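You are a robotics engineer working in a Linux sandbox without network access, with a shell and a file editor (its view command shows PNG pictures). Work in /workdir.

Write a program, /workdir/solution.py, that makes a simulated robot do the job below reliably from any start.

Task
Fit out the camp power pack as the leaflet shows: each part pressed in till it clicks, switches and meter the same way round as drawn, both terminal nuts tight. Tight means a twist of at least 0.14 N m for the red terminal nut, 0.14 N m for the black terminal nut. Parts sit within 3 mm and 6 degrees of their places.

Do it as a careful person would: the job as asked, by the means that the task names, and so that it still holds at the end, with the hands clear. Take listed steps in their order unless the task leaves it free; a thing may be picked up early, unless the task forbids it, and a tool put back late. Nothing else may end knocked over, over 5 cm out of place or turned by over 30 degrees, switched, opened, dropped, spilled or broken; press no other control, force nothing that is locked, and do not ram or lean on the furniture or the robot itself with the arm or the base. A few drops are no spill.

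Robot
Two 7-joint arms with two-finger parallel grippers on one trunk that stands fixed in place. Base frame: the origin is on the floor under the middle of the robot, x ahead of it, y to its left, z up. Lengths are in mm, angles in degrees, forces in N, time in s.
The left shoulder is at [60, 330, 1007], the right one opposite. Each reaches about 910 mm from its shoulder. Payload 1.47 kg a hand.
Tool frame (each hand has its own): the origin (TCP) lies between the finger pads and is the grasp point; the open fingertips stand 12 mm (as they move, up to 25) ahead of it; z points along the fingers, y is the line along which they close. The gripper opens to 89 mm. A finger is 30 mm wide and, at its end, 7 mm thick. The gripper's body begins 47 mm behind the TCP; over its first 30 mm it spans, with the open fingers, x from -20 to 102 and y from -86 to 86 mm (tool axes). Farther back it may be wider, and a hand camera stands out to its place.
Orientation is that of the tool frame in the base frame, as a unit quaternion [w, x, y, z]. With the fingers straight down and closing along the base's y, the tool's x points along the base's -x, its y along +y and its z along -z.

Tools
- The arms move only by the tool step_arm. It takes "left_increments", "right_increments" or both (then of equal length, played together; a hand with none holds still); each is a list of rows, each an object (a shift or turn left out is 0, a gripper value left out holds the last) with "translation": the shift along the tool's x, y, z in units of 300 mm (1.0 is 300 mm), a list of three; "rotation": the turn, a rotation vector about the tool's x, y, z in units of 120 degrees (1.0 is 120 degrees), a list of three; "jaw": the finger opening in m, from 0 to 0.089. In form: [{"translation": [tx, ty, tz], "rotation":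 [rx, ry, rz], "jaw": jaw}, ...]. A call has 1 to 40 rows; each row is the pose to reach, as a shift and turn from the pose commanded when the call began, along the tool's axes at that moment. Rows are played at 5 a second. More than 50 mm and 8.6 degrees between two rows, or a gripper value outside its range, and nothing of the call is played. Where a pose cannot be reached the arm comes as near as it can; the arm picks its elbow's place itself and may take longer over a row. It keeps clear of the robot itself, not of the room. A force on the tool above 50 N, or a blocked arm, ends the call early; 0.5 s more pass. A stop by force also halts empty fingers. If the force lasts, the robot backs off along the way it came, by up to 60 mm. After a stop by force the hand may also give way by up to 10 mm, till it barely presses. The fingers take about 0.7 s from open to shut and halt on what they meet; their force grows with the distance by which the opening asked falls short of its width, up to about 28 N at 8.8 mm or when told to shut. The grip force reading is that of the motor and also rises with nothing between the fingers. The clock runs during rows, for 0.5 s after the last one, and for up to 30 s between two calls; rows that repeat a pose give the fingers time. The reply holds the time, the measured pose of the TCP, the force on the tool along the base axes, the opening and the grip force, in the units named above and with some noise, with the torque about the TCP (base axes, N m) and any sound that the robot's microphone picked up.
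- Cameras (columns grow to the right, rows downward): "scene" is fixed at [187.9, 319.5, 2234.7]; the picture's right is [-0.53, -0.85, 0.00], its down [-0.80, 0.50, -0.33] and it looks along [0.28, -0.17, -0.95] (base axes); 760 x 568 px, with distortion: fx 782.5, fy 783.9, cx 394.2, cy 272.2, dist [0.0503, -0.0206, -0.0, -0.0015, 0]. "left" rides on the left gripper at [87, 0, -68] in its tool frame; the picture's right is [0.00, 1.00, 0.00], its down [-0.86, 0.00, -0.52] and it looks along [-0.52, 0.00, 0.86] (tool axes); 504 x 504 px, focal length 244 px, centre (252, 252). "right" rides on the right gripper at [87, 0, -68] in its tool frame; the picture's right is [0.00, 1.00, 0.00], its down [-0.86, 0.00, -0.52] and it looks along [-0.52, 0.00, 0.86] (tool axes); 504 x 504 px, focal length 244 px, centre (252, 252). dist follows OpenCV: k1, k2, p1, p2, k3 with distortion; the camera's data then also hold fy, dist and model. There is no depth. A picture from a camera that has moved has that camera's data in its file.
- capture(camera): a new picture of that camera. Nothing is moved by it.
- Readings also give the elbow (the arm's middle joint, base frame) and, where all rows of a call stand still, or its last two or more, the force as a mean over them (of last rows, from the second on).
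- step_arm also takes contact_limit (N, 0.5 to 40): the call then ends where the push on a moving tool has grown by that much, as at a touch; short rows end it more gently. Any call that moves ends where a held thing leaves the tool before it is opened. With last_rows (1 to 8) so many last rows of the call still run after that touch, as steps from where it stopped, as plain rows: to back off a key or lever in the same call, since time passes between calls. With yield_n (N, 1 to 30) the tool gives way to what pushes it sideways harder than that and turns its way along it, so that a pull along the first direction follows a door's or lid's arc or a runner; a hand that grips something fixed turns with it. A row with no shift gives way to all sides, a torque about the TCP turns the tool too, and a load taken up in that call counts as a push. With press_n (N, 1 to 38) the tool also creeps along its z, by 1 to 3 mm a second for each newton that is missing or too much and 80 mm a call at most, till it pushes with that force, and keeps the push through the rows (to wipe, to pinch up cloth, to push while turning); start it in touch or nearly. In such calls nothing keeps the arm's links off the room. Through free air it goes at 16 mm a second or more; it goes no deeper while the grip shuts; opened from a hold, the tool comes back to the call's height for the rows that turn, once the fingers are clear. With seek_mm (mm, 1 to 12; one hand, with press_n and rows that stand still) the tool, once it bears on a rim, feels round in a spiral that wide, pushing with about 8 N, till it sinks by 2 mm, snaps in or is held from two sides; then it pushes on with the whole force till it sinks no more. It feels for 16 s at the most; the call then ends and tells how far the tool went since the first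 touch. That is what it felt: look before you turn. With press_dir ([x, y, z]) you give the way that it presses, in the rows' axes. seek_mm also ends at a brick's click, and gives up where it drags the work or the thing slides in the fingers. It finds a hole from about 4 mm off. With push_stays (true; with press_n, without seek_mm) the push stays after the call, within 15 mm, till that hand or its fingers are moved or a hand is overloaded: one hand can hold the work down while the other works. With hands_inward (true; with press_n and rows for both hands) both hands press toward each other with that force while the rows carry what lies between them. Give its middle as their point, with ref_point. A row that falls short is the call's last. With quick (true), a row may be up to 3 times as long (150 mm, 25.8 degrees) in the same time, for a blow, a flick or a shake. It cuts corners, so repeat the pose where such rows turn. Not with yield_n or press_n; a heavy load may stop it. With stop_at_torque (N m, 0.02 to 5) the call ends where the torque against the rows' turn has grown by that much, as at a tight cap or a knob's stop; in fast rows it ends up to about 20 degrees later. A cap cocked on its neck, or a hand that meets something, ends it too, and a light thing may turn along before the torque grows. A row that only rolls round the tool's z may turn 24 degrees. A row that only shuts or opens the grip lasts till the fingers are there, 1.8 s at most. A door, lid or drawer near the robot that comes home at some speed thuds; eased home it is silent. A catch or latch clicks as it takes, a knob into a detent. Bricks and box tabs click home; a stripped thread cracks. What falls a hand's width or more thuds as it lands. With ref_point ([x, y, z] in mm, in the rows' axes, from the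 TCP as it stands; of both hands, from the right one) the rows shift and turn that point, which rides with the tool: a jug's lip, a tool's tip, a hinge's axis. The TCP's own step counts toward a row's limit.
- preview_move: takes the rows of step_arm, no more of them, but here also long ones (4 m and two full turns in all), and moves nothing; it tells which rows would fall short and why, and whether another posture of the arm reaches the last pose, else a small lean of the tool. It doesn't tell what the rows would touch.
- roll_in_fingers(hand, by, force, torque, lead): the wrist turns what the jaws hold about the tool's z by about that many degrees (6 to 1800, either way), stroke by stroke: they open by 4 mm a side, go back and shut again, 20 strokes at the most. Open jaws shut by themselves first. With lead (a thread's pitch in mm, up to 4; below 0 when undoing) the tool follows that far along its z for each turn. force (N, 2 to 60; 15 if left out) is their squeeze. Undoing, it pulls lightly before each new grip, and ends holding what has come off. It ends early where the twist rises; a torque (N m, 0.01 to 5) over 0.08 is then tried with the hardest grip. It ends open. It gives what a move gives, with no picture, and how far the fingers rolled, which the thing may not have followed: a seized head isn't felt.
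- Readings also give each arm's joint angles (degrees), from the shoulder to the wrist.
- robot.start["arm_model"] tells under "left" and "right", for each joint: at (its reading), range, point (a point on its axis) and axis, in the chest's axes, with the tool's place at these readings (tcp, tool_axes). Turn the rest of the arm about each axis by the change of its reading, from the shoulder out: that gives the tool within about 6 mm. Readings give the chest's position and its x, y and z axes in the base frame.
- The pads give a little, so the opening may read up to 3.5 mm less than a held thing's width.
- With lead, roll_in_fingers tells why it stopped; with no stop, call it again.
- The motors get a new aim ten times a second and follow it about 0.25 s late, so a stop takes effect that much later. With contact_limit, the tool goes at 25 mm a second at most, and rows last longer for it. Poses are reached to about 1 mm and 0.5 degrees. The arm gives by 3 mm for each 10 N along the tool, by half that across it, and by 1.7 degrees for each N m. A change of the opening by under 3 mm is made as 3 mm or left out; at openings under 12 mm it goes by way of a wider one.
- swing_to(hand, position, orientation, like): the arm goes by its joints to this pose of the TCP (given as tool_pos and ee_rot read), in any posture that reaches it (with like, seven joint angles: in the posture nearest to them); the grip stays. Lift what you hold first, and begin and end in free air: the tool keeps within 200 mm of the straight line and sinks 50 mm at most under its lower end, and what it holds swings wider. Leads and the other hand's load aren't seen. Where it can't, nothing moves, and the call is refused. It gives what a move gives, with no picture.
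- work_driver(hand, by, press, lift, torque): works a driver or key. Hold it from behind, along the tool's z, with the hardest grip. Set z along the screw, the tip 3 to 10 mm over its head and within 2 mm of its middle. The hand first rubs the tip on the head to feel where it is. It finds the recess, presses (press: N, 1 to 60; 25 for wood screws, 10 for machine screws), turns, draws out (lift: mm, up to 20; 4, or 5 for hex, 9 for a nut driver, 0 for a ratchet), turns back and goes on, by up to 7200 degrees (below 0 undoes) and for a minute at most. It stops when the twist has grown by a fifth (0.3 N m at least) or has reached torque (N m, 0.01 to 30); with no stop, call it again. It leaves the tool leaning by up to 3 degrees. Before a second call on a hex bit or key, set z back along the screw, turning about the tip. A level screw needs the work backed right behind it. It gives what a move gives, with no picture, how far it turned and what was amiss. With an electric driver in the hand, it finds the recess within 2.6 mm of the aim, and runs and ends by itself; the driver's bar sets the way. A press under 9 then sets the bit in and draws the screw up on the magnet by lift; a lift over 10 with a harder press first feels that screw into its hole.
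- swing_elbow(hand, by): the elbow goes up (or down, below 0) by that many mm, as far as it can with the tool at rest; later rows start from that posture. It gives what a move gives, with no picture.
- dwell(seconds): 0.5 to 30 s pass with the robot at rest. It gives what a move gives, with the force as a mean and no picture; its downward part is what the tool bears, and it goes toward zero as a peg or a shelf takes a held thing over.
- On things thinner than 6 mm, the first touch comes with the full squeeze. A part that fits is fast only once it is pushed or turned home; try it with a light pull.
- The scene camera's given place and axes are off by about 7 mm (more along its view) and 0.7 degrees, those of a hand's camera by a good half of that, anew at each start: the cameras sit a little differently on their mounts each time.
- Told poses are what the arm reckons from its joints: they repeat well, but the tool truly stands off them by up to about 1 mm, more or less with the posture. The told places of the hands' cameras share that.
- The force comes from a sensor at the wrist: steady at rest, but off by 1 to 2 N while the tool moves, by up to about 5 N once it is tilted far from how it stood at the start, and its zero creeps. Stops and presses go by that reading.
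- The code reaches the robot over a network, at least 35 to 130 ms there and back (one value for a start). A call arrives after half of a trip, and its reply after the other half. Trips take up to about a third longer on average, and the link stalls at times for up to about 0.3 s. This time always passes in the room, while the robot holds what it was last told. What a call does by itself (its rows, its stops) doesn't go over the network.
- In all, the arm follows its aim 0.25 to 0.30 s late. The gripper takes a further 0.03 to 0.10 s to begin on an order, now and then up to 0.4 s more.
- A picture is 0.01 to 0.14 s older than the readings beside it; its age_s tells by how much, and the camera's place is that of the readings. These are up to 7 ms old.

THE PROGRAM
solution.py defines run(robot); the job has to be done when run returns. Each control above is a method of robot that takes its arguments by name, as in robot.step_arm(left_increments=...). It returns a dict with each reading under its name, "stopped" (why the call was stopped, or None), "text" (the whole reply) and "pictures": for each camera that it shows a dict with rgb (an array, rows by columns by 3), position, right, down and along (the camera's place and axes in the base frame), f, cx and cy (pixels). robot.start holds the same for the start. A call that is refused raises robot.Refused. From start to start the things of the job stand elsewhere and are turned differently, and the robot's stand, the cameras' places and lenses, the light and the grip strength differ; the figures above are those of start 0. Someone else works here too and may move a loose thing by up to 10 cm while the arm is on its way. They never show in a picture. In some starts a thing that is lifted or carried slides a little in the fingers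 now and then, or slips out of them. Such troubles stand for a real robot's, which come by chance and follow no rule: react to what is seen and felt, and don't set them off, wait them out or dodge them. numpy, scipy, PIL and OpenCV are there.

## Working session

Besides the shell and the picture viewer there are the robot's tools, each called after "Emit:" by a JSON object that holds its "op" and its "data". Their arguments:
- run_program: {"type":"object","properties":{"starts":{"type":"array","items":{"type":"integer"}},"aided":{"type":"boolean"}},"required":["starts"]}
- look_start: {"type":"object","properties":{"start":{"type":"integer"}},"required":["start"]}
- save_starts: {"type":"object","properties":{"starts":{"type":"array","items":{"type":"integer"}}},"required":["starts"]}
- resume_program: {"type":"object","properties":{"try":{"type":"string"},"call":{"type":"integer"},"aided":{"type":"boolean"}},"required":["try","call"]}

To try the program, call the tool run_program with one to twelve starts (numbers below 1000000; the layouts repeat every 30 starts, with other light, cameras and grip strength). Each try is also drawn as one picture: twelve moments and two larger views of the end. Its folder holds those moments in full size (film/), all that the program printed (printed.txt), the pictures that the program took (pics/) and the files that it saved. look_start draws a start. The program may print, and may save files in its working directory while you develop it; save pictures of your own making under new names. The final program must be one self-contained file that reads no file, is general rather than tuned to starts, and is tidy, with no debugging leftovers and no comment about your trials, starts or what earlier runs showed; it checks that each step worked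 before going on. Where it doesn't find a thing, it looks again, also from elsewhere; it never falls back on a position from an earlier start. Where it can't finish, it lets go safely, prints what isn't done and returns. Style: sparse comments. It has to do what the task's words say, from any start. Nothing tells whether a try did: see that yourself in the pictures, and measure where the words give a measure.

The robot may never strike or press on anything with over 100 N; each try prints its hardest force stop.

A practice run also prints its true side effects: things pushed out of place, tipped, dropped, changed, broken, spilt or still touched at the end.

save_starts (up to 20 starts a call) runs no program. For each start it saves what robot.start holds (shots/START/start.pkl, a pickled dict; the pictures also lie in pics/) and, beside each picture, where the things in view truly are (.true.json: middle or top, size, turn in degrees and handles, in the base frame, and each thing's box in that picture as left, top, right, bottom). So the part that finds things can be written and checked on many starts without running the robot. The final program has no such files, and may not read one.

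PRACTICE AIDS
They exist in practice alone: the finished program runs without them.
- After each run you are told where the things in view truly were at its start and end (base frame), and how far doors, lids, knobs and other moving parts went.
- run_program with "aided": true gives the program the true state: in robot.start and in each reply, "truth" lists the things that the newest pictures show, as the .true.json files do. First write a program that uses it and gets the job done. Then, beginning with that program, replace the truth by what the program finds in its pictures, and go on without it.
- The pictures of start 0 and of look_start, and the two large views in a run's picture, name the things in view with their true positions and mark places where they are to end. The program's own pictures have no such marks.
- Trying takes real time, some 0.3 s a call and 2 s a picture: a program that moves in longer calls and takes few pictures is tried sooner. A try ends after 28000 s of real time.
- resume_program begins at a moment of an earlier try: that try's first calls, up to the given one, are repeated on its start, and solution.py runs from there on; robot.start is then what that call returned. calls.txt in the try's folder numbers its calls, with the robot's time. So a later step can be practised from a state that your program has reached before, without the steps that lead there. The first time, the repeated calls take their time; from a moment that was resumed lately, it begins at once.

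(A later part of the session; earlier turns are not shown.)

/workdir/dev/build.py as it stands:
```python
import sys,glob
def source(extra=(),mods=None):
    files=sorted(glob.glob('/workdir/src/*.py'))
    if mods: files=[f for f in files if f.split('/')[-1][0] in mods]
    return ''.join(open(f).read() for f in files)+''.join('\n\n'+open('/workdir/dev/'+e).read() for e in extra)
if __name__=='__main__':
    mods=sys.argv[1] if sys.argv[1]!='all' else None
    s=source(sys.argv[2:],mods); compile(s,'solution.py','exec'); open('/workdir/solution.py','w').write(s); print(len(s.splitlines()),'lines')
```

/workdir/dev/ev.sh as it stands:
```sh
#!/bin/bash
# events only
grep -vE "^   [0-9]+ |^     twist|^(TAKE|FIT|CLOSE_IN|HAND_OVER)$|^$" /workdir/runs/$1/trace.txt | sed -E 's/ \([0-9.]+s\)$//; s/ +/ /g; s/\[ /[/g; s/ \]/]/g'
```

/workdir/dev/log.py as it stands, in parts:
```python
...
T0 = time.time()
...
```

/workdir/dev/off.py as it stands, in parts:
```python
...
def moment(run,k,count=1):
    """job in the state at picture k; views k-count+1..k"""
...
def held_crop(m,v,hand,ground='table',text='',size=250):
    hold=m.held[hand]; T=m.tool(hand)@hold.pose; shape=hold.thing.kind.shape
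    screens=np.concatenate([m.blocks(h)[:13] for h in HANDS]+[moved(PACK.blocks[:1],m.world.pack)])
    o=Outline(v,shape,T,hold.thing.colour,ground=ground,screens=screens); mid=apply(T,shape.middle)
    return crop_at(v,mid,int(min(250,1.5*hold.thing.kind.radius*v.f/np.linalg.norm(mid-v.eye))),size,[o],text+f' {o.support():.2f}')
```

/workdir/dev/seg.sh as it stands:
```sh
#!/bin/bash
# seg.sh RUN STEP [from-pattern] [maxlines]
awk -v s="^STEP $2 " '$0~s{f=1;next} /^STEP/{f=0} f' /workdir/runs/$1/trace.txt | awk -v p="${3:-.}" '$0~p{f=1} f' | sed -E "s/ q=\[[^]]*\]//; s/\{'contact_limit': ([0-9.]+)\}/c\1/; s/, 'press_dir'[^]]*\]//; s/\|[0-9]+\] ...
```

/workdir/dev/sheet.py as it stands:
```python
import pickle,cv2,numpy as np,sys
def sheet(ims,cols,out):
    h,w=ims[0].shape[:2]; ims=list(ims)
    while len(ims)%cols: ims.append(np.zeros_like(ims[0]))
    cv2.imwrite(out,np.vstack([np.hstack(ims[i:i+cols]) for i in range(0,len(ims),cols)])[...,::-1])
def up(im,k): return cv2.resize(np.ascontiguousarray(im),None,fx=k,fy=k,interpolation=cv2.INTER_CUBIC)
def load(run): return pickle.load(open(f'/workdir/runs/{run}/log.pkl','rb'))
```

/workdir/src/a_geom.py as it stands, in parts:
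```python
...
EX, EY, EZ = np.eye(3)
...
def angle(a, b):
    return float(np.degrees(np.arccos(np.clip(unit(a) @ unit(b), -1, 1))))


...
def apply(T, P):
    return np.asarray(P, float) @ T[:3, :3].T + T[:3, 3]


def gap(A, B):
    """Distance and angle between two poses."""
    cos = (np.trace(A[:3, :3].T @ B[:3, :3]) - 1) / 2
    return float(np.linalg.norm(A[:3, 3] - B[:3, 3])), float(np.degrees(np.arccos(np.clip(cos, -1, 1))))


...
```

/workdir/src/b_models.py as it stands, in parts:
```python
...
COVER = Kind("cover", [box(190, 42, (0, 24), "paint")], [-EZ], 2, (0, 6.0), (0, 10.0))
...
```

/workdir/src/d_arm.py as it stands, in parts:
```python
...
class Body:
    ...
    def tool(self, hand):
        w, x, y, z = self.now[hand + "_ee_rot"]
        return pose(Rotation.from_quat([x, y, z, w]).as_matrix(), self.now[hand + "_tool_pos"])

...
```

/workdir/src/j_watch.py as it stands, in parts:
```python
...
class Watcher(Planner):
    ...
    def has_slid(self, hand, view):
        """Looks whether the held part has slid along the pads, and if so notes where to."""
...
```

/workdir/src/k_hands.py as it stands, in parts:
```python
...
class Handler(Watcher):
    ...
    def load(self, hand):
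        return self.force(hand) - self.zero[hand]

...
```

```bash
cd /workdir/dev; ./seg.sh 029_start33 18 "PLAN 1.4" 200 140 | grep -vE "picture|^CONFIRM |^LOOK" | grep -A9 -E "^TAKE|^FIT" | head -90; cat ../src/f_grasp.py
```

```text
TAKE
1467 [2362] l p=[702.4 196.8 820.4] f=[2.2 -0.6 -1.2] o=55.6/0.1 
1468 [2365] l c5.0 p=[703.1 191.9 775.1] f=[1.9 -0.5 -1.2] o=55.6/0.0 
1469 [2366] l p=[702.9 192.3 775.3] f=[2.1 -0.6 -1.0] o=43.2/28.4 
1470 [2367] l p=[702.7 192.7 820.8] f=[2.1 -0.8 -1.9] o=43.2/27.8 
FIT
1471 [2369] l p=[703.2 192.4 919.5] f=[2.1 -0.6 -1.3] o=29.5/0.1 stopped in row 3 (left hand): the held thing left the tool; the commanded p
1472 [2370] l p=[703.2 192.4 919.5] f=[2.2 -0.5 -1.3] o=0.0/23.1 
1473 [2371] l p=[703.2 192.4 919.4] f=[2.1 -0.5 -1.4] o=7.9/0.0 
TROUBLE in fit: the clear cover slipped out of the fingers
RECOVER
1474 [2374] swing l p=[249.6 610.3 1060.2] f=[2.3 -0.6 -1.3] o=7.9/0.0 
GATHER [('clear cover' array([703. 192. 920.]))]
FIND_PACK_AGAIN
1475 [2378] swing r p=[523.0 -23.0 1121.6] f=[0.0 -0.6 -0.6] o=36.8/0.0 
--
TAKE
1495 [2405] l p=[703.1 200.0 820.4] f=[2.2 -0.5 -0.8] o=55.6/0.0 
1496 [2408] l c5.0 p=[703.9 191.7 777.3] f=[2.0 -0.6 -1.3] o=55.6/0.0 
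1497 [2409] l p=[703.9 191.8 777.4] f=[2.1 -0.7 -0.9] o=43.2/27.8 
1498 [2410] l p=[703.1 191.7 822.3] f=[1.9 -0.4 -1.4] o=29.5/0.1 stopped in row 3 (left hand): the held thing left the tool; the commanded p
1499 [2412] l p=[703.2 191.8 822.5] f=[2.1 -0.6 -1.3] o=0.0/22.7 
1500 [2413] l p=[703.2 191.8 822.5] f=[2.1 -0.6 -1.4] o=7.9/0.1 
TROUBLE in take: the clear cover slipped out of the fingers
RECOVER
1501 [2415] l c12.0 p=[703.0 191.5 857.6] f=[2.1 -0.6 -1.3] o=7.9/0.1 
--
TAKE
1524 [2447] l p=[706.8 192.9 820.5] f=[2.3 -0.2 -1.3] o=55.9/0.1 
1525 [2450] l c5.0 p=[707.3 188.2 775.0] f=[2.0 -0.7 -1.4] o=55.9/0.1 
1526 [2451] l p=[707.3 188.2 775.1] f=[1.8 -0.7 -1.2] o=43.2/27.9 
1527 [2452] l p=[707.1 188.6 820.3] f=[2.1 -0.7 -1.6] o=30.0/0.1 stopped in row 3 (left hand): the held thing left the tool; the commanded p
1528 [2454] l p=[707.2 188.6 820.4] f=[2.3 -0.7 -1.7] o=0.0/22.7 
1529 [2455] l p=[707.2 188.6 820.4] f=[2.2 -0.6 -1.6] o=7.9/0.0 
TROUBLE in take: the clear cover slipped out of the fingers
RECOVER
1530 [2457] l c12.0 p=[707.1 188.5 855.1] f=[1.9 -0.7 -1.6] o=7.9/0.1 
--
TAKE
1552 [2490] l p=[712.4 196.0 820.3] f=[1.9 -0.3 -1.9] o=55.9/0.1 
1553 [2492] l c5.0 p=[712.1 190.3 775.8] f=[1.9 -0.6 -1.7] o=55.9/0.1 
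1554 [2494] l p=[712.0 190.4 775.9] f=[1.5 -0.6 -1.3] o=43.2/27.4 
1555 [2495] l p=[712.2 190.6 820.7] f=[1.9 -0.2 -2.0] o=43.2/27.7 
FIT
1556 [2497] l p=[712.8 191.0 920.2] f=[2.0 -0.6 -2.6] o=43.2/28.0 
1557 [2501] swing l p=[492.8 51.3 919.6] f=[1.8 -0.3 -2.3] o=42.8/28.5 
1558 [2502] l p=[493.4 51.1 892.1] f=[2.1 -0.3 -2.4] o=42.8/27.3 
PACK 0.66 [-2.1 0.4 0.1] [-0. -0. 0.1] 
SLID [-2.5 0. 1.8] 12
TROUBLE in fit: the clear cover slid in the fingers
RECOVER
1561 [2505] l c12.0 p=[493.2 51.5 926.1] f=[1.9 -0.3 -2.5] o=42.8/28.2 
PULL_OUT True 
--
TAKE
1578 [2531] r p=[428.4 -259.1 819.3] f=[-0.4 -0.2 -0.6] o=55.9/0.1 
1579 [2534] r c5.0 p=[428.5 -258.8 774.2] f=[-0.3 -0.2 -0.6] o=55.9/0.1 
1580 [2535] r p=[428.4 -258.8 774.3] f=[-0.4 -0.2 -0.1] o=43.6/27.7 
1581 [2536] r p=[428.8 -258.2 820.1] f=[-0.2 -0.2 -0.9] o=43.6/27.8 
FIT
1582 [2538] r p=[429.1 -259.3 918.4] f=[-0.1 -0.2 -1.0] o=43.6/27.8 
1583 [2541] swing r p=[493.0 52.0 919.0] f=[-0.5 -0.4 -0.8] o=43.2/28.0 
1584 [2542] r p=[493.1 51.8 889.4] f=[-0.4 -0.1 -1.1] o=43.2/27.9 
PACK 0.74 [0.4 0.2 0.3] [-0. 0. -0.1] 
LOCATE 0 [ 0.6 -0.6 0.1] [-0.1 0.5 0.2]
1587 [2544] r p=[493.6 50.7 880.3] f=[-0.3 -0.1 -1.0] o=43.2/27.9 
1588 [2546] r c4.0 p=[493.9 51.4 864.4] f=[-0.5 -0.2 -0.1] o=43.2/28.0 TOUCH 
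1589 [2547] r p=[493.6 51.3 864.3] f=[-0.7 -0.8 5.1] o=43.2/27.8 
1590 [2548] r p=[493.5 51.3 864.3] f=[-0.3 0.3 6.0] o=43.2/28.0 


# ---------------------------------------------------------------- grasps

class Grasp:
    """A tool pose in a part's frame and the width held; snug if the pads lie flat on the part."""

    def __init__(self, T, width, cost, snug=True):
        self.pose, self.width, self.cost, self.snug = T, width, cost, snug

    def turned(self, S):
        return Grasp(S @ self.pose, self.width, self.cost, self.snug)


def effort(area, lean):
    return 60.0 / area + (lean / 22.0) ** 2


def bite(solid, closing, approach, walls, lean):
    """Places the pads over as much of a solid as the walls (normal, least height) allow."""
    R = np.column_stack([np.cross(closing, approach), closing, approach])
    centre, half = (solid.lo + solid.hi) / 2, (solid.hi - solid.lo) / 2
    endways = abs(closing[2]) > 0.9
    width = 2 * half[0] if solid.round and not endways else 2 * float(np.abs(closing) @ half)
    if width > 60:
        return None
    first, second = (EX, EY) if endways else (EZ, np.cross(EZ, closing))
    line = solid.round and not endways
    spans = [min(float(np.abs(axis) @ half), 16) for axis in (first, second * (not line))]
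    a, b = np.meshgrid(*[(np.arange(12) - 5.5) / 6 * s for s in spans])
    face = (np.outer(a, first) + np.outer(b, second)) @ R
    inset = 3.0 * line * np.abs(second @ R)
    dx, dz = np.arange(-27, 27.1, 0.5), np.arange(-14, 27, 0.5)
    in_x = np.clip(15.5 - inset[0] - np.abs(face[:, 0] - dx[:, None]), 0, 1)
    in_z = np.clip(19.0 - inset[2] - np.abs(face[:, 2] - dz[:, None] + 18.5), 0, 1)
    area = in_x @ in_z.T / len(face) * 4 * spans[0] * (spans[1] or 8)
    pads = corners((-15, -width / 2 - 12, -37), (15, width / 2 + 12, 0)) @ R.T + centre
    for normal, least in walls:
        along = normal @ R
        area = area * ((pads @ normal).min() + along[0] * dx[:, None] + along[2] * dz >= least)
    i, j = np.unravel_index(np.argmax(area * (1 - 0.002 * np.abs(dx)[:, None] - 0.001 * np.abs(dz))), area.shape)
    if area[i, j] < 36:
        return None
    return Grasp(pose(R, centre + R @ (dx[i], 0, dz[j] - tip(width))), width, effort(area[i, j], lean) + 1.5 * endways)


def symmetries(kind):
    count = kind.turns or 24
    return np.array([pose(rot(EZ, 360 * k / count)) for k in range(count)])


@functools.lru_cache(maxsize=None)
def head_grasps(kind):
    """Grasps from above with which a part can be pressed in; one of each symmetric set."""
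    solid = kind.shape.solids[kind.head[0]]
    out = []
    for turn in np.arange(0, 360 / (kind.turns or 24), 15 if solid.round else 90):
        closing = rot(EZ, turn) @ EY
        for lean in (0, 6, -6, 12, -12, 18, -18, 24, -24):
            out.append(bite(solid, closing, rot(closing, lean) @ -EZ, [(EZ, kind.head[1])], lean))
    return [g for g in out if g is not None]


@functools.lru_cache(maxsize=None)
def table_grasps(kind, rest, by_foot):
    """Grasps of a resting part: by its foot, leaving the head free, or anywhere firm."""
    up = kind.rests[rest][2, :3]
    solid = kind.shape.solids[(kind.foot if by_foot else kind.head)[0]]
    walls = [(up, (kind.shape.points @ up).min() + 1.7)] + [(-EZ, -kind.foot[1])] * by_foot
    if not solid.round:
        ways = [(solid, EX), (solid, EY)]
    elif abs(up[2]) > 0.9:
        ways = [(solid, rot(EZ, turn) @ EX) for turn in range(0, 180, 15)]
    else:
        ways = [(solid, unit(np.cross(up, EZ)))]
    if not by_foot:
        low, high = kind.shape.lo[2], kind.shape.hi[2]
        ways.append((box(*(solid.hi - solid.lo)[:2] * 0.7, (low, high), "paint"), EZ))
    out = []
    for (part, closing), sign in itertools.product(ways, (1, -1)):
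        if abs(closing @ up) < 0.4:
            down = unit(closing * (closing @ up) - up)
            for lean in (0, 10, -10, 20, -20, 30, -30, 38, -38, 46, -46):
                out.append(bite(part, sign * closing, rot(closing, lean) @ down, walls, lean))
    return [g for g in out if g is not None]


@functools.lru_cache(maxsize=None)
def loose_grasps(kind, rest):
    """Grasps of a resting part from any side, in which it may turn as the fingers shut."""
    P = apply(kind.rests[rest], kind.shape.points)
    top, long = P[:, 2].max(), kind is COVER
    pad = np.array([(x, 0, z) for x in np.arange(-14, 15, 2.0) for z in np.arange(-36, 0, 2.0)])
    out = []
    for side, lean, roll in itertools.product((0, 180) if long else range(0, 360, 12),
                                              (0, 7, -7, 13, -13, 19, -19, 26, -26, 35), (0, 10, -10, 17, -17)):
        R = rot(EZ, side) @ rot(EX, roll) @ tool_axes(0, lean)
        along, across = rot(EZ, side)[:, :2].T
        width = float(np.ptp(P @ R[:, 1]))
        face, drop = pad @ R.T, width / 2 * abs(R[2, 1])
        for depth in {min(top - 1.7, 19.0), min(top - 1.7, 9.0 + 2 * drop)}:
            rise = top - depth + drop + 15 * abs(R[2, 0])
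            covered = face[face[:, 2] + rise + drop < top]
            if len(covered) < 20 or width > 60:
                continue
            centre = across * (np.ptp(P @ across) / 2 + (P @ across).min()) - covered.mean(0) * (1, 1, 0) + rise * EZ
            for offset in (0, 25, -25, 45, -45) if long else (0, 6, -6):
                T = inv(kind.rests[rest]) @ pose(R, centre + offset * along) @ shift(z=-tip(width))
                askew = 2.0 + abs(roll) / 7 + abs(offset) / (25 if long else 8)
                out.append(Grasp(T, width, effort(2.0 * len(covered), lean) + askew, snug=False))
    return sorted(out, key=lambda g: g.cost)
```

```bash
cd /workdir/dev; export OMP_NUM_THREADS=1 OPENBLAS_NUM_THREADS=1; cat > t_cov.py <<'EOF'
from off import *
ims=[]
for run in sorted(glob.glob('/workdir/runs/029_*')):
    run=run.split('/')[-1]
    L,S=[pickle.load(open(f'/workdir/runs/{run}/{f}.pkl','rb')) for f in ('log','states')]
    for k,(hand,pic,now) in enumerate(L):
        s=S.get(k)
        if not s or hand not in s['held'] or s['held'][hand][0][0]!='cover': continue
        m,(v,)=moment(run,k); hold=m.held[hand]; T0=m.tool(hand)@hold.pose
        tr=[t for t in now['truth'] if 'cover' in t['name']]
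        before=hold.pose; im=held_crop(m,v,hand,'face',f'{run[-2:]} #{k}',380)
        slid=m.has_slid(hand,v)
        print(run,k,'slid',slid,np.round(gap(before,hold.pose),1),'bel',apply(T0,COVER.shape.middle).round(1),'tilt %.0f'%angle(T0[:3,2],EZ),[(t['centre'],t['tilt']) for t in tr])
        if slid: ims.append(im)
ims=ims[:8]; ims+=[ims[0]*0]*(8-len(ims))
cv2.imwrite('/tmp/o.png',np.vstack([np.hstack(ims[:4]),np.hstack(ims[4:])])[...,::-1])
EOF
python t_cov.py; python - <<'EOF'
import pickle
L=pickle.load(open('/workdir/runs/029_start53/log.pkl','rb'))
print(sorted({t['name'] for l in L for t in l[2].get('truth',[])}))
EOF
```

```text
029_start30 133 slid False [0. 0.] bel [689.  319.8 804.2] tilt 1 []
029_start30 136 slid True [ 3.2 12. ] bel [593.3  52.9 868.4] tilt 0 []
029_start30 137 slid True [ 7.9 12. ] bel [ 530.5 -255.3  801.8] tilt 0 []
029_start30 140 slid False [0. 0.] bel [593.8  52.7 869.4] tilt 0 []
029_start31 147 slid False [0. 0.] bel [342.4   1.4 867.7] tilt 0 []
029_start33 205 slid True [ 5.3 12. ] bel [492.7  52.2 867.4] tilt 0 []
029_start33 206 slid False [0. 0.] bel [ 428.1 -256.5  802.5] tilt 0 []
029_start33 209 slid False [0. 0.] bel [493.1  52.  867. ] tilt 0 []
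029_start33 215 slid False [0. 0.] bel [ 459.7 -288.2  802. ] tilt 0 []
029_start35 200 slid False [0. 0.] bel [394.1 152.4 868.7] tilt 0 []
029_start36 153 slid False [0. 0.] bel [572.3 236.9 802.4] tilt 0 []
029_start36 216 slid False [0. 0.] bel [443.1   3.  867.4] tilt 0 []
029_start53 169 slid False [0. 0.] bel [646.  443.7 802.5] tilt 0 []
029_start53 172 slid True [4. 0.] bel [643.3 -48.4 867.9] tilt 0 []
029_start53 173 slid False [0. 0.] bel [645.2 444.5 801.8] tilt 0 []
029_start53 176 slid True [4. 9.] bel [643.8 -46.7 868. ] tilt 0 []
029_start53 177 slid False [0. 0.] bel [676.3 187.5 802.3] tilt 0 []
029_start53 180 slid True [4.6 9. ] bel [643.9 -47.4 869. ] tilt 0 []
029_start53 181 slid False [0. 0.] bel [677.8 186.6 801.6] tilt 0 []
029_start53 184 slid True [5.1 9. ] bel [642.4 -46.1 866.1] tilt 0 []
029_start53 185 slid False [0. 0.] bel [676.4 187.8 801.6] tilt 0 []
029_start53 188 slid True [6.2 9. ] bel [642.  -47.8 867.4] tilt 0 []
029_start53 189 slid False [0. 0.] bel [677.2 187.6 801.5] tilt 0 []
029_start53 192 slid False [0. 0.] bel [643.6 -46.9 868.7] tilt 0 []
029_start54 85 slid False [0. 0.] bel [627.8 544.6 802.4] tilt 0 []
029_start55 140 slid False [0. 0.] bel [544.   51.9 867.6] tilt 0 []
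029_start55 146 slid False [0. 0.] bel [ 512.3 -255.8  801.7] tilt 0 []
['blue blade fuse', 'blue switch module', 'green blade fuse', 'green switch module', 'grey relay', 'lighter outlet', 'orange blade fuse', 'red blade fuse', 'red switch module', 'usb outlet', 'volt meter', 'yellow blade fuse', 'yellow switch module']
```

View /tmp/o.png

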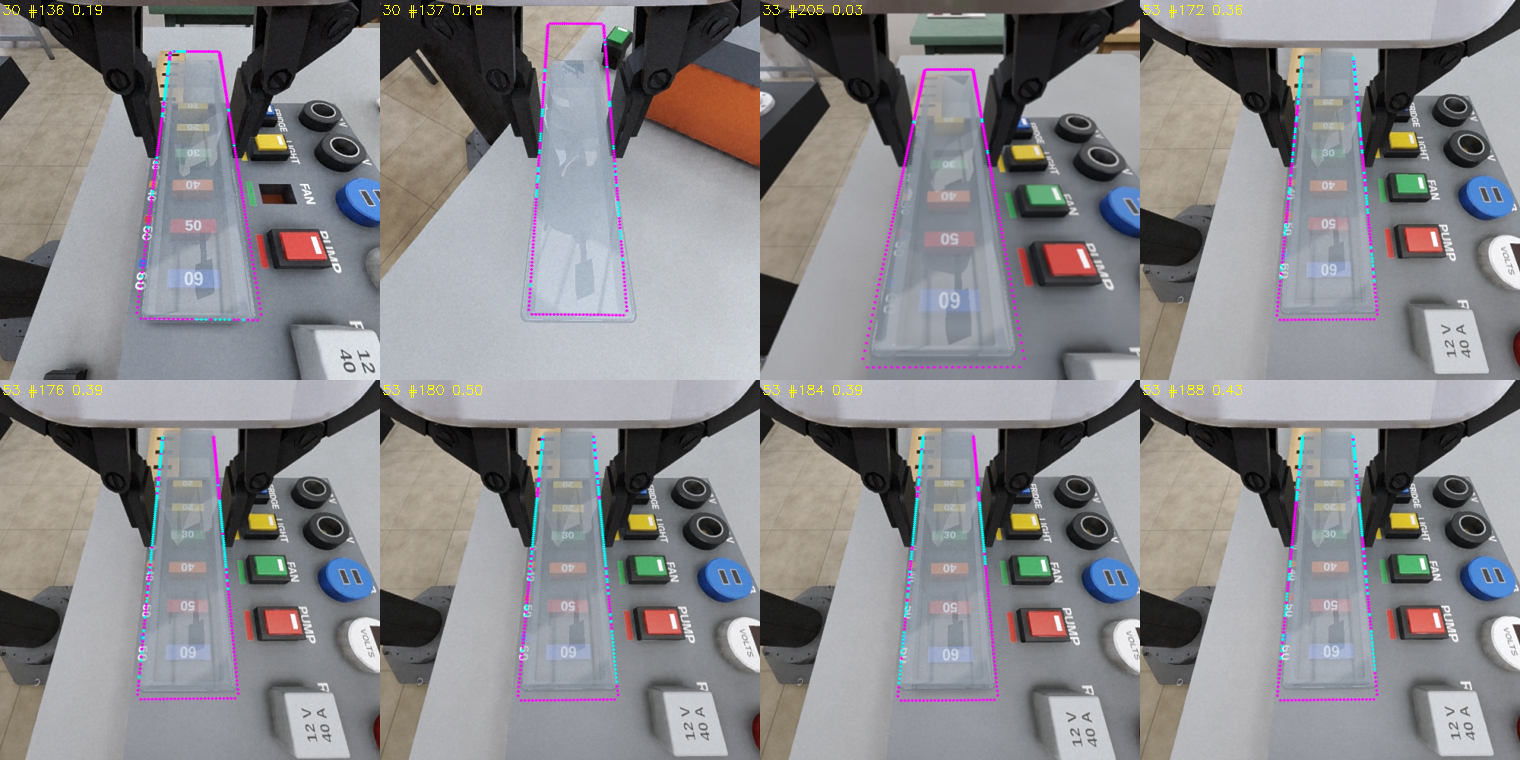

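```bash
cd /workdir/dev; for r in $(ls ../runs | grep -E "^02[5-9]"); do echo -n "$r: "; ./ev.sh $r | awk '/^STEP 18/{f=1;next} /^STEP/{f=0} f' | grep -E "^(LOCATE|PRESSED|SEEK|WRIGGLE|SEATED|PUSH_HOME|TROUBLE)" | sed -E 's/TROUBLE in [a-z_]*: the clear cover/T/; s/PRESSED (T|F)[a-z]*/P\1/; s/LOCATE 0/L/; s/SEEK (T|F)[a-z]*/S\1/; s/WRIGGLE/W/' | tail -12 | tr '\n' ';' | cut -c1-330; echo; done
```

```text
025_start0: 
025_start1: 
025_start5: 
025_start8: 
026_start5: L.38 [-0. 0.1 -0.] [0. -0.1 -0.2];PRESSED clicked False off [-1.5 -0.3 1.6] [0. -0.1 0.4];PRESSED clicked True off [-1.7 0.1 0.8] [0. -0.1 0.4];

027_start0: 
027_start1: 
027_start12: L.41 [-0.7 0.2 0.4] [0. -0.3 -0.1];PF 6N h=2.7;PT 20N h=1.2;SEATED True err [1.4 0.1 1.3] [0.1 0.3 -0.2] F=20;

027_start13: L.46 [0.1 -0.4 0.5] [-0. -0.2 0.1];PF 6N h=4.7;PF 29N h=3.5;ST;PT 16N h=-1.1;SEATED True err [0.3 -0.9 -0.7] [0.8 -0.1 0.] F=16;

027_start15: L.50 [0.4 -0.2 -0.] [0.1 0.2 -0.7];PF 5N h=2.4;PF 27N h=1.3;SEATED False err [-0.5 -0.2 1.1] [-0. -0.6 0.5] F=27;PUSH_HOME;PT 23N ;

027_start2: L.50 [0.5 -0.3 -0.1] [-0. -0.4 0.1];PF 6N h=1.4;PT 26N h=0.3;SEATED True err [-1. -0.2 -0.6] [0.1 -0.1 0.] F=26;

027_start21: L.56 [-1.1 0.4 -0.2] [0. -0.4 0.2];PF 5N h=3.9;PT 12N h=2.7;SEATED True err [1.3 -0.2 2.] [0. 0.6 -0.3] F=12;

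027_start24: 
027_start25: 
027_start28: L.51 [-0. -0.3 0.4] [-0. -0. 0.4];PF 7N h=0.4;PT 17N h=-0.9;SEATED True err [-0.5 -0.8 -0.8] [0.2 0. -0.1] F=17;

027_start3: 
027_start7: L.46 [0.1 0.1 0.2] [0. -0.1 0.];PF 5N h=3.3;PF 28N h=1.3;SEATED False err [-0. -0.3 0.7] [0.1 -0.2 -0.1] F=28;PUSH_HOME;PF 44N ;

028_start1: 
028_start25: 
029_start30: L [-0.3 0.3 -0.1] [0. 0.5 -0.3];T slid in the fingers;L [0. 0.2 0.1] [0. -0. -0.1];L [-0.3 0.1 1.] [0. -0.3 -0.3];PF 5N h=4.3;PT 27N h=3.1;SEATED True True err [1.8 0.9 2.9] [-0. 0.5 0.3] F=27;

029_start31: L [0.2 0.3 -0.3] [0. -0.7 -0.5];T slipped out of the fingers;T is not to be seen;T is not to be seen;

029_start32: 
029_start33: PF 8N h=6.2;W;PF 8N h=6.0;PF 8N h=6.0;ST;PF 8N h=1.3;PF 8N h=1.3;SEATED True False err [1.3 -0. 0.9] [-0.2 -0.1 -0.] F=8;T is not home;L [-0.5 0.2 -0.3] [0. -0.5 0.4];T is not to be seen;T is not to be seen;

029_start35: L [-0. 0.4 -0.1] [0. -0.4 0.1];PF 6N h=3.4;PF 25N h=1.4;W;PF 8N h=-0.2;PT 14N h=-1.4;SEATED True True err [-1.4 -0.2 -1.8] [-0. -0.7 0.1] F=14;

029_start36: L [0.6 -0.2 -0.4] [-0. -0.6 0.1];PF 7N h=1.8;PT 24N h=0.6;SEATED True True err [1.4 -0.9 0.8] [0.1 0.7 -0.1] F=24;

029_start51: 
029_start53: L [0.6 -0.1 -0.1] [0. 0.2 -0.3];T slid in the fingers;L [0.8 0.2 -0.1] [0. 0.2 0.1];L [-0.1 -0. 0.2] [-0. -0.6 0.];PF 6N h=3.9;PF 28N h=2.4;W;PF 8N h=2.5;PF 28N h=2.2;SEATED True False err [-0.4 0.3 1.9] [-0.2 -0. -0.4] F=28;PUSH_HOME;PT 29N ;

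029_start54: 
029_start55: PF 5N h=6.4;PF 27N h=4.1;W;PF 7N h=3.6;PF 30N h=2.6;SEATED True False err [-0.5 0.1 2.4] [-0.2 -0. 0.] F=30;PUSH_HOME;PF 44N ;T is not home;L [-0.2 -0. -0.7] [0. -1.1 0.3];T is not to be seen;T is not to be seen;
grep: /workdir/runs/028_start1/trace.txt: No such file or directory
grep: /workdir/runs/028_start25/trace.txt: No such file or directory
```

```bash
cd /workdir/dev; ./ev.sh 029_start54 | grep -vE "^(PRESSED|PACK|LOCATE|LOW|CONFIRM |LOOK_AT|SEATED True True|LAY_DOWN|SLIDE$| )" | cut -c1-170 | awk '/^STEP 9/{f=1} f' | uniq | head -70; cat ../runs/029_start54/printed.txt | cut -c1-150 | uniq | head -30
```

```text
STEP 9 red switch call 627 t=1000
PLAN 4.8 clear cover left at [824. 373. 752.] lean 46 w42 o56 snug=True to None
PLAN 10.1 clear cover left at [824. 373. 752.] lean 20 w42 o56 snug=True to [528. -286. 740.]
PLAN 30.2 red switch left SLIDE stick [836. -1. 751.] by [-1. -160. 0.]
PLAN 4.8 clear cover left at [824. 373. 752.] lean 46 w42 o56 snug=True to None
PLAN 10.1 clear cover left at [824. 373. 752.] lean 20 w42 o56 snug=True to [528. -286. 740.]
PLAN 30.2 red switch left SLIDE stick [836. -1. 751.] by [-1. -160. 0.]
PLAN 4.8 clear cover left at [824. 373. 752.] lean 46 w42 o56 snug=True to None
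CONFIRM* clear cover True fit 0.28 moved [-1.6 -0.] 0.2
SET_ASIDE
CONFIRM* clear cover True fit 0.30 moved [0.1 0.2] 1.7
CONFIRM* red switch True fit 0.54 moved [-0.8 -0.1] 1.1
PLAN 2.6 clear cover left at [628. 545. 752.] lean 46 w42 o56 snug=True to None
PLAN 12.5 clear cover left SLIDE drag [628. 545. 752.] by [-39. -10. 0.]
PLAN 28.0 red switch left SLIDE stick [835. -0. 751.] by [-1. -160. 0.]
PLAN 2.6 clear cover left at [628. 545. 752.] lean 46 w42 o56 snug=True to None
PLAN 12.5 clear cover left SLIDE drag [628. 545. 752.] by [-39. -10. 0.]
PLAN 28.0 red switch left SLIDE stick [835. -0. 751.] by [-1. -160. 0.]
PLAN 2.6 clear cover left at [628. 545. 752.] lean 46 w42 o56 snug=True to None
CONFIRM* clear cover True fit 0.28 moved [0.1 -0.2] 0.1
TROUBLE in slide: the clear cover slipped out of the fingers
RECOVER
GATHER [('clear cover', array([553., 590., 980.]))]
PLAN inf None None 
TROUBLE in close_in: there is no way to take the red switch
RECOVER
PLAN inf None None 
TROUBLE in close_in: there is no way to take the red switch
RECOVER
PLAN inf None None 
TROUBLE in close_in: there is no way to take the red switch
RECOVER
PLAN inf None None 
TROUBLE in close_in: there is no way to take the red switch
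RECOVER
PLAN inf None None 
TROUBLE in close_in: there is no way to take the red switch
RECOVER
PLAN inf None None 
TROUBLE in close_in: there is no way to take the red switch
RECOVER
PLAN inf None None 
TROUBLE in close_in: there is no way to take the red switch
RECOVER
PLAN inf None None 
TROUBLE in close_in: there is no way to take the red switch
RECOVER
PLAN inf None None 
TROUBLE in close_in: there is no way to take the red switch
RECOVER
TROUBLE in step: the red switch could not be fitted
GAVE UP Traceback (most recent call last):
<run_path>.Trouble: the red switch could not be fitted
RECOVER
STEP 10 grey relay call 683 t=1106
PLAN 2.4 grey relay right at [800. -344. 754.] lean 10 w28 o42 snug=True to None
CONFIRM* grey relay True fit 0.85 moved [-1. 1.4] 2.0
STEP 11 grey relay call 727 t=1199
PLAN 3.8 grey relay right at [551. -200. 754.] lean 10 w28 o42 snug=True to None
CONFIRM* grey relay True fit 0.56 moved [-1.1 -0.3] 0.8
STEP 12 yellow fuse call 772 t=1262
PLAN 3.7 yellow fuse left at [624. 312. 745.] lean 0 w29 o43 snug=True to None
CONFIRM* yellow fuse True fit 0.75 moved [0.5 0.2] 0.0
FAULT face [-136. -20. 112.]
TROUBLE in fit: the yellow fuse slipped out of the fingers
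RECOVER
GATHER [('yellow fuse', array([636., 137., 937.]))]
FIND_PACK_AGAIN
RETAKE
TROUBLE in retake: the fingers did not close on the yellow fuse as expected
faults {0: 'seat', 12: 'face', 14: 'face', 7: 'click'}
red nut: the red nut slipped out of the fingers
The red nut holds against a pull, but may not be quite home.
yellow switch: the yellow switch is not home
GAVE UP yellow switch Lost('the yellow switch is not to be seen')
red switch: the clear cover slipped out of the fingers
red switch: there is no way to take the red switch
GAVE UP red switch Trouble('the red switch could not be fitted')
yellow fuse: the yellow fuse slipped out of the fingers
yellow fuse: the fingers did not close on the yellow fuse as expected
yellow fuse: the yellow fuse slipped out of the fingers
GAVE UP yellow fuse Lost('the yellow fuse is not to be seen')
Stopped: too many.
Not fitted: yellow fuse, green fuse, orange fuse, red fuse, blue fuse, clear cover, red key
real time 1978
```

```bash
cd /workdir/dev; ./seg.sh 029_start54 9 "TROUBLE in slide" 14 130; ./seg.sh 029_start54 9 "moved \[0.1 -0.2\]" 14 150; ./seg.sh 029_start54 12 "^TROUBLE in retake" 50 150 | grep -vE "picture"; cat ../runs/029_start54/calls.txt | tail -2 | cut -c1-200
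```

```text
TROUBLE in slide: the clear cover slipped out of the fingers
RECOVER
676 [1094] swing l p=[249.8 609.7 1060.3] f=[-0.4 -0.1 -0.3] o=8.0/0.1 
GATHER [('clear cover' array([553. 590. 980.]))]
LOOK_AT
677 [1096] swing l p=[518.3 571.1 936.4] f=[-1.2 0.3 -0.1] o=8.0/0.1 
679 picture #89 left
680 [1099] swing l p=[546.4 622.9 938.0] f=[-0.4 0.1 0.0] o=8.0/0.0 
682 picture #90 left
CLOSE_IN
PLAN inf None None 
LOOK_AT
683 [1106] swing l p=[249.8 609.6 1059.5] f=[-0.3 0.2 -0.3] o=8.0/0.2 
PLAN inf None None 
TROUBLE in retake: the fingers did not close on the yellow fuse as expected
TROUBLE in gather: the fingers did not close on the yellow fuse as expected
RECOVER
837 [1366] swing l p=[249.5 610.5 1059.8] f=[-0.3 0.1 -0.1] o=18.9/0.1 

CLOSE_IN
PLAN 8.6 yellow fuse left at [608. 257. 745.] lean 0 w34 o48 snug=True to [642. 481. 744.] 
838 [1369] l p=[250.1 610.7 1059.7] f=[-0.3 0.2 -0.2] o=47.9/0.1 
839 [1372] swing l p=[607.6 257.2 842.4] f=[-0.1 0.2 0.0] o=47.9/0.1 
CONFIRM* yellow fuse True fit 0.82 moved [-0.5 -0.3] 0.9
TAKE
842 [1375] l p=[607.1 256.1 811.1] f=[-0.3 0.3 0.0] o=47.9/0.0 
843 [1377] l c5.0 p=[607.2 255.8 767.0] f=[-0.2 0.4 0.0] o=47.9/0.0 
844 [1378] l p=[607.2 255.8 766.8] f=[-0.2 0.3 -0.1] o=34.0/27.9 
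845 [1379] l p=[607.3 255.8 812.4] f=[-0.3 0.2 -0.1] o=34.0/28.2 
LAY_DOWN
846 [1380] l p=[608.0 255.7 847.5] f=[0.0 0.2 0.1] o=34.0/27.5 
847 [1382] swing l p=[638.0 339.4 847.9] f=[-0.5 2.8 -0.3] o=21.9/0.0 stopped (left hand): the held thing left the tool; the commanded pose is now the
848 [1383] l p=[638.2 333.4 847.9] f=[-0.3 0.2 -0.2] o=0.0/22.4 
849 [1384] l p=[638.2 333.4 847.9] f=[-0.2 0.2 -0.1] o=8.0/0.0 
TROUBLE in lay_down: the yellow fuse slipped out of the fingers
RECOVER
850 [1387] swing l p=[250.5 610.3 1060.2] f=[-0.2 0.4 0.1] o=8.0/0.1 
GATHER [('yellow fuse' array([638. 333. 848.]))]
LOOK_AT
851 [1390] swing l p=[598.2 333.6 937.5] f=[-0.9 0.5 0.0] o=8.0/0.0 
854 [1394] swing l p=[646.7 365.4 938.1] f=[-0.7 0.3 0.0] o=8.0/0.1 
DISCOVER 1 ['yellow fuse [728. 464.] 0.76']
CLOSE_IN
PLAN 3.9 yellow fuse left at [728. 464. 745.] lean 0 w29 o43 snug=True to None 
857 [1398] l p=[646.7 365.4 938.1] f=[-0.6 0.3 -0.1] o=42.8/0.0 
858 [1400] swing l p=[738.9 466.6 842.1] f=[-0.2 0.1 -0.1] o=42.8/0.0 
CONFIRM* yellow fuse True fit 0.78 moved [-1.3 -0.1] 0.0
DISCOVER 1 ['clear cover [590. 631.] 0.29']
TAKE
861 [1402] l p=[737.4 467.0 812.4] f=[0.0 0.3 0.1] o=42.8/0.0 
862 [1405] l c5.0 p=[738.2 466.8 767.3] f=[-0.4 0.3 0.0] o=42.8/0.1 
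863 [1406] l p=[738.2 466.9 767.2] f=[-0.3 0.1 -0.1] o=28.7/27.5 
864 [1408] l p=[738.3 466.3 811.6] f=[-0.2 0.2 -0.6] o=28.7/28.2 
HAND_OVER
865 [1409] l p=[727.0 463.3 856.6] f=[-0.4 0.2 0.0] o=28.7/27.7 
866 [1412] swing l p=[601.2 211.9 905.1] f=[0.4 0.4 0.5] o=28.7/27.7 
867 [1413] r p=[250.3 -610.1 1060.5] f=[0.1 0.3 0.5] o=20.7/0.1 
868 [1414] r p=[249.7 -610.0 1210.5] f=[0.1 0.3 0.5] o=20.7/0.0 
869 [1417] swing r p=[562.8 72.2 1210.4] f=[0.3 0.2 0.0] o=20.7/0.0 
870 [1420] r p=[607.5 110.9 975.8] f=[0.3 0.0 0.0] o=20.7/0.0 
1029 1665.6 s capture
1030 1668.3 s swing_toawk: warning: escape sequence `\[' treated as plain `['
awk: warning: escape sequence `\]' treated as plain `]'
```

View /workdir/runs/029_start54/film.png

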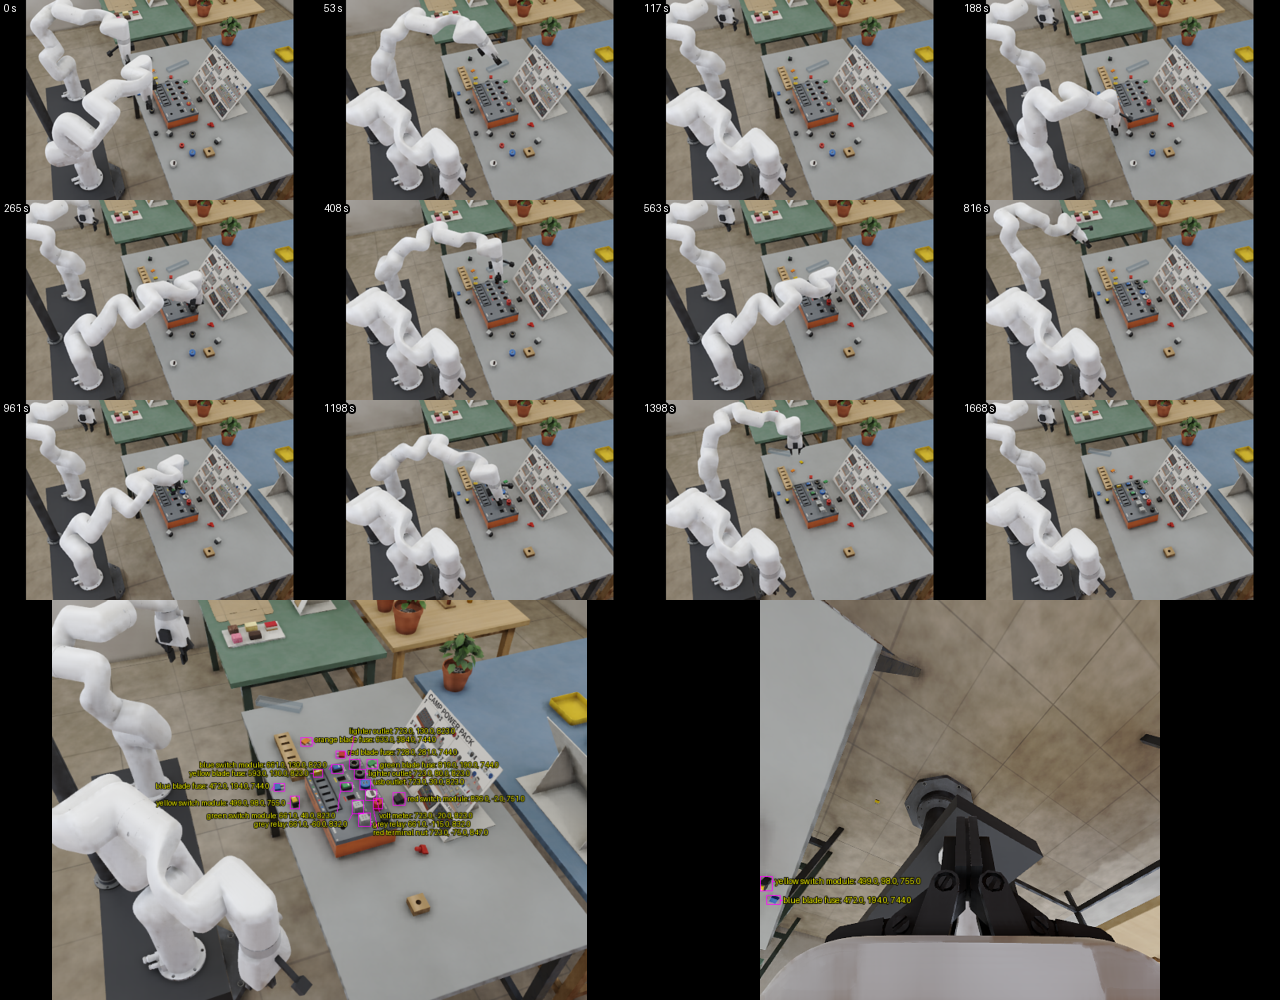

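```bash
cd /workdir/runs; for r in $(ls | grep -E "^0(1[8-9]|2[0-9])"); do [ -f $r/trace.txt ] || continue; n=$(grep -c "^STEP" $r/trace.txt); echo -n "$r steps=$n: "; grep -E "FAULT (face|seat)|left the tool|^SLID" $r/trace.txt | awk '/FAULT/{skip=1;next} {print}' | sed -E 's/.*\] (swing)? *([lr]) .*p=\[([^]]*)\].*left the tool.*/drop \1(\3)/; s/^SLID.*/slid/' | tr '\n' ' '; echo; done | awk -F: '{if (length($2)>2) print; else q++} END{print q" quiet"}' | cut -c1-260
```

```text
027_start13 steps=20: slid slid slid slid 
027_start15 steps=20: slid slid slid slid slid slid slid slid 
027_start2 steps=20: slid slid drop (605.7, 157.9, 928.5) slid 
027_start21 steps=20: drop (440.0, 159.0, 928.7) 
027_start28 steps=20: slid 
027_start7 steps=20: drop (629.3, -240.5, 923.6) 
029_start30 steps=20: slid slid slid 
029_start31 steps=20: slid slid 
029_start32 steps=16: slid slid slid slid slid slid slid slid slid slid slid slid slid slid slid slid slid slid slid slid slid slid slid slid slid slid slid slid slid slid slid slid slid slid slid slid slid slid slid slid 
029_start33 steps=20: slid drop (400.5, -104.1, 909.0) slid slid slid slid slid drop (703.2, 192.4, 919.5) drop (703.1, 191.7, 822.3) drop (707.1, 188.6, 820.3) slid 
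029_start35 steps=20: slid slid slid slid drop swing(557.5, 107.8, 929.8) slid 
029_start36 steps=20: slid slid slid slid slid slid slid slid slid drop (445.1, 149.4, 798.9) slid 
029_start53 steps=20: slid slid slid slid slid slid slid slid slid slid slid slid slid slid 
029_start54 steps=14: slid slid slid drop (553.4, 590.0, 979.9) drop swing(638.0, 339.4, 847.9) 
029_start55 steps=20: slid slid slid slid 
46 quiet
```

```bash
cd /workdir/dev; cp -r ../src /tmp/src_bak_0700; for r in $(ls ../runs | grep "^029"); do echo "== $r"; ./ev.sh $r | grep -A7 -E "^FAULT (face|seat)" | grep -E "^(FAULT|DISCOVER|RETAKE|TROUBLE in (retake|take)|CONFIRM|PLAN|STOCK)" | cut -c1-110; done
```

```text
== 029_start30
FAULT face [-128. 60. 106.]
FAULT seat [4. 5. 64.]
FAULT face [81. -15. 112.]
== 029_start31
FAULT seat [73. 68. 74.]
FAULT face [-24. -5. 105.]
FAULT face [-63. -9. 109.]
== 029_start32
FAULT seat [132. 68. 72.]
FAULT face [110. -55. 112.]
== 029_start33
FAULT face [71. 84. 109.]
FAULT seat [-134. 70. 75.]
FAULT face [71. -82. 112.]
== 029_start35
FAULT seat [-32. 67. 65.]
FAULT face [-70. 8. 105.]
FAULT face [73. -85. 111.]
== 029_start36
FAULT face [-83. 52. 103.]
FAULT face [55. -54. 113.]
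FAULT seat [115. -61. 69.]
== 029_start51
FAULT seat [20. 68. 66.]
FAULT face [114. 53. 114.]
FAULT face [-40. -66. 112.]
== 029_start53
FAULT seat [-79. 67. 75.]
FAULT face [-136. 21. 106.]
FAULT face [47. 1. 111.]
== 029_start54
FAULT seat [69. 70. 67.]
FAULT face [-136. -20. 112.]
== 029_start55
FAULT face [39. 67. 104.]
FAULT seat [-7. -58. 80.]
FAULT face [98. -38. 110.]
```

```bash
cd /workdir/dev; for r in $(ls ../runs | grep "^029"); do echo "== $r"; ./ev.sh $r | awk '/^FAULT (face|seat)/{f=1;n=0} /^STEP/{f=0} f' | grep -E "^(FAULT|DISCOVER|RETAKE|TROUBLE in (retake|take|close_in|hand_over)|CONFIRM\*|STOCK)" | sed -E 's/CONFIRM\* [a-z]+ [A-Za-z ]+ (True|False) ?(GONE)? fit ([0-9.]+).*/c\3\2/; s/DISCOVER ([0-9]+) /D/; s/TROUBLE in [a-z_]+: the //; s/ on their way.*//; s/ on the .*//' | tr '\n' ' ' | sed 's/FAULT/\n  /g' | cut -c1-260; echo; done
```

```text
== 029_start30

   face [-128. 60. 106.] D['black lighter outlet [708. 123.] 0.33'] c0.43 
   seat [4. 5. 64.] D['red switch [662. -19.] 0.64'] c0.79 c0.82 
   face [81. -15. 112.] D['red key [510. -149.] 0.75'] c0.84 

== 029_start31

   seat [73. 68. 74.] RETAKE c0.67 c0.65 
   face [-24. -5. 105.] D['yellow switch [391. -82.] 0.32'] c0.65 c0.67 
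   face [-63. -9. 109.] D['wood block [471. -446.] 0.76', 'wood rack [300. 275.] 0.39', 'red key [512. -554.] 0.67'] STOCK missing [('cover', 'clear')] D['wood rack [299. 275.] 0.55', 'wood block [471. -446.] 0.75', 'red key [512. -554.] 0.73'] STOCK missing [

== 029_start32

   seat [132. 68. 72.] RETAKE c0.87 c0.88 
   face [110. -55. 112.] D['grey relay [627. 40.] 0.78'] c0.79 c0.80 c0.72 c0.64 c0.80 c0.75 c0.77 c0.76 c0.86 c0.87 c0.64 c0.74 c0.80 c0.74 c0.82 c0.79 c0.78 c0.77 

== 029_start33

   face [71. 84. 109.] D['black nut [628. -240.] 0.87'] c0.69 fingers met something c0.73 c0.75 fingers met something c0.77 c0.75 fingers met something c0.75 c0.67 c0.76 c0.81 
   seat [-134. 70. 75.] D['black lighter outlet [631. 129.] 0.31'] RETAKE c0.69 c0.72 
   face [71. -82. 112.] D['blue fuse [522. -69.] 0.63'] c0.75 c0.80 c0.78 

== 029_start35

   seat [-32. 67. 65.] RETAKE c0.75 c0.77 
   face [-70. 8. 105.] RETAKE fingers met something D STOCK missing [('switch', 'yellow')] D['yellow switch [428. 178.] 0.31'] c0.32 c0.33 c0.32 c0.78 c0.76 c0.84 c0.87 D['yellow switch [595. 106.] 0.67'] c0.80 c0.82 c0.78 
   face [73. -85. 111.] D['blue fuse [301. 11.] 0.68'] c0.77 c0.79 c0.83 c0.77 

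== 029_start36

   face [-83. 52. 103.] RETAKE fingers met something D STOCK missing [('switch', 'yellow')] D['yellow switch [518. 50.] 0.32'] c0.63 c0.63 c0.60 c0.60 c0.66 c0.59 c0.62 c0.55 c0.56 c0.54 c0.60 c0.54 c0.72 c0.55 c0.52 c0.52 c0.71 c0.54 c0.68 
   face [55. -54. 113.] D STOCK missing [('relay', 'grey')] D['grey relay [421. -171.] 0.63'] c0.51 
   seat [115. -61. 69.] D['red key [442. -160.] 0.35'] RETAKE c0.70 c0.79 

== 029_start51

   seat [20. 68. 66.] RETAKE c0.80 c0.81 
   face [114. 53. 114.] RETAKE fingers met something D STOCK missing [('relay', 'grey')] D STOCK missing [('relay', 'grey')] grey relay is not to be seen 
   face [-40. -66. 112.] D['grey relay [460. 78.] 0.82'] D STOCK missing [('relay', 'grey'), ('fuse', 'yellow')] D['grey relay [457. 74.] 0.40'] D STOCK missing [('relay', 'grey'), ('fuse', 'yellow')] yellow fuse is not to be seen 

== 029_start53

   seat [-79. 67. 75.] D['black lighter outlet [780. -22.] 0.40'] RETAKE c0.74 c0.75 
   face [-136. 21. 106.] D['blue switch [737. -2.] 0.45'] c0.59 c0.67 c0.69 c0.58 c0.67 c0.69 c0.71 c0.63 c0.52 c0.58 c0.55 c0.56 c0.67 c0.58 c0.83 c0.82 c0.72 c0.60 c0.74 
   face [47. 1. 111.] D['grey relay [680. -124.] 0.33'] c0.33 c0.45 c0.53 c0.77 c0.79 

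== 029_start54

   seat [69. 70. 67.] RETAKE 
   face [-136. -20. 112.] RETAKE fingers did not close c0.82 D['yellow fuse [728. 464.] 0.76'] c0.78 D['clear cover [590. 631.] 0.29'] 

== 029_start55

   face [39. 67. 104.] D['blue USB outlet [666. -34.] 0.36'] c0.42 c0.41 
   seat [-7. -58. 80.] RETAKE 
   face [98. -38. 110.] D['red key [567. -97.] 0.69'] c0.71 
```

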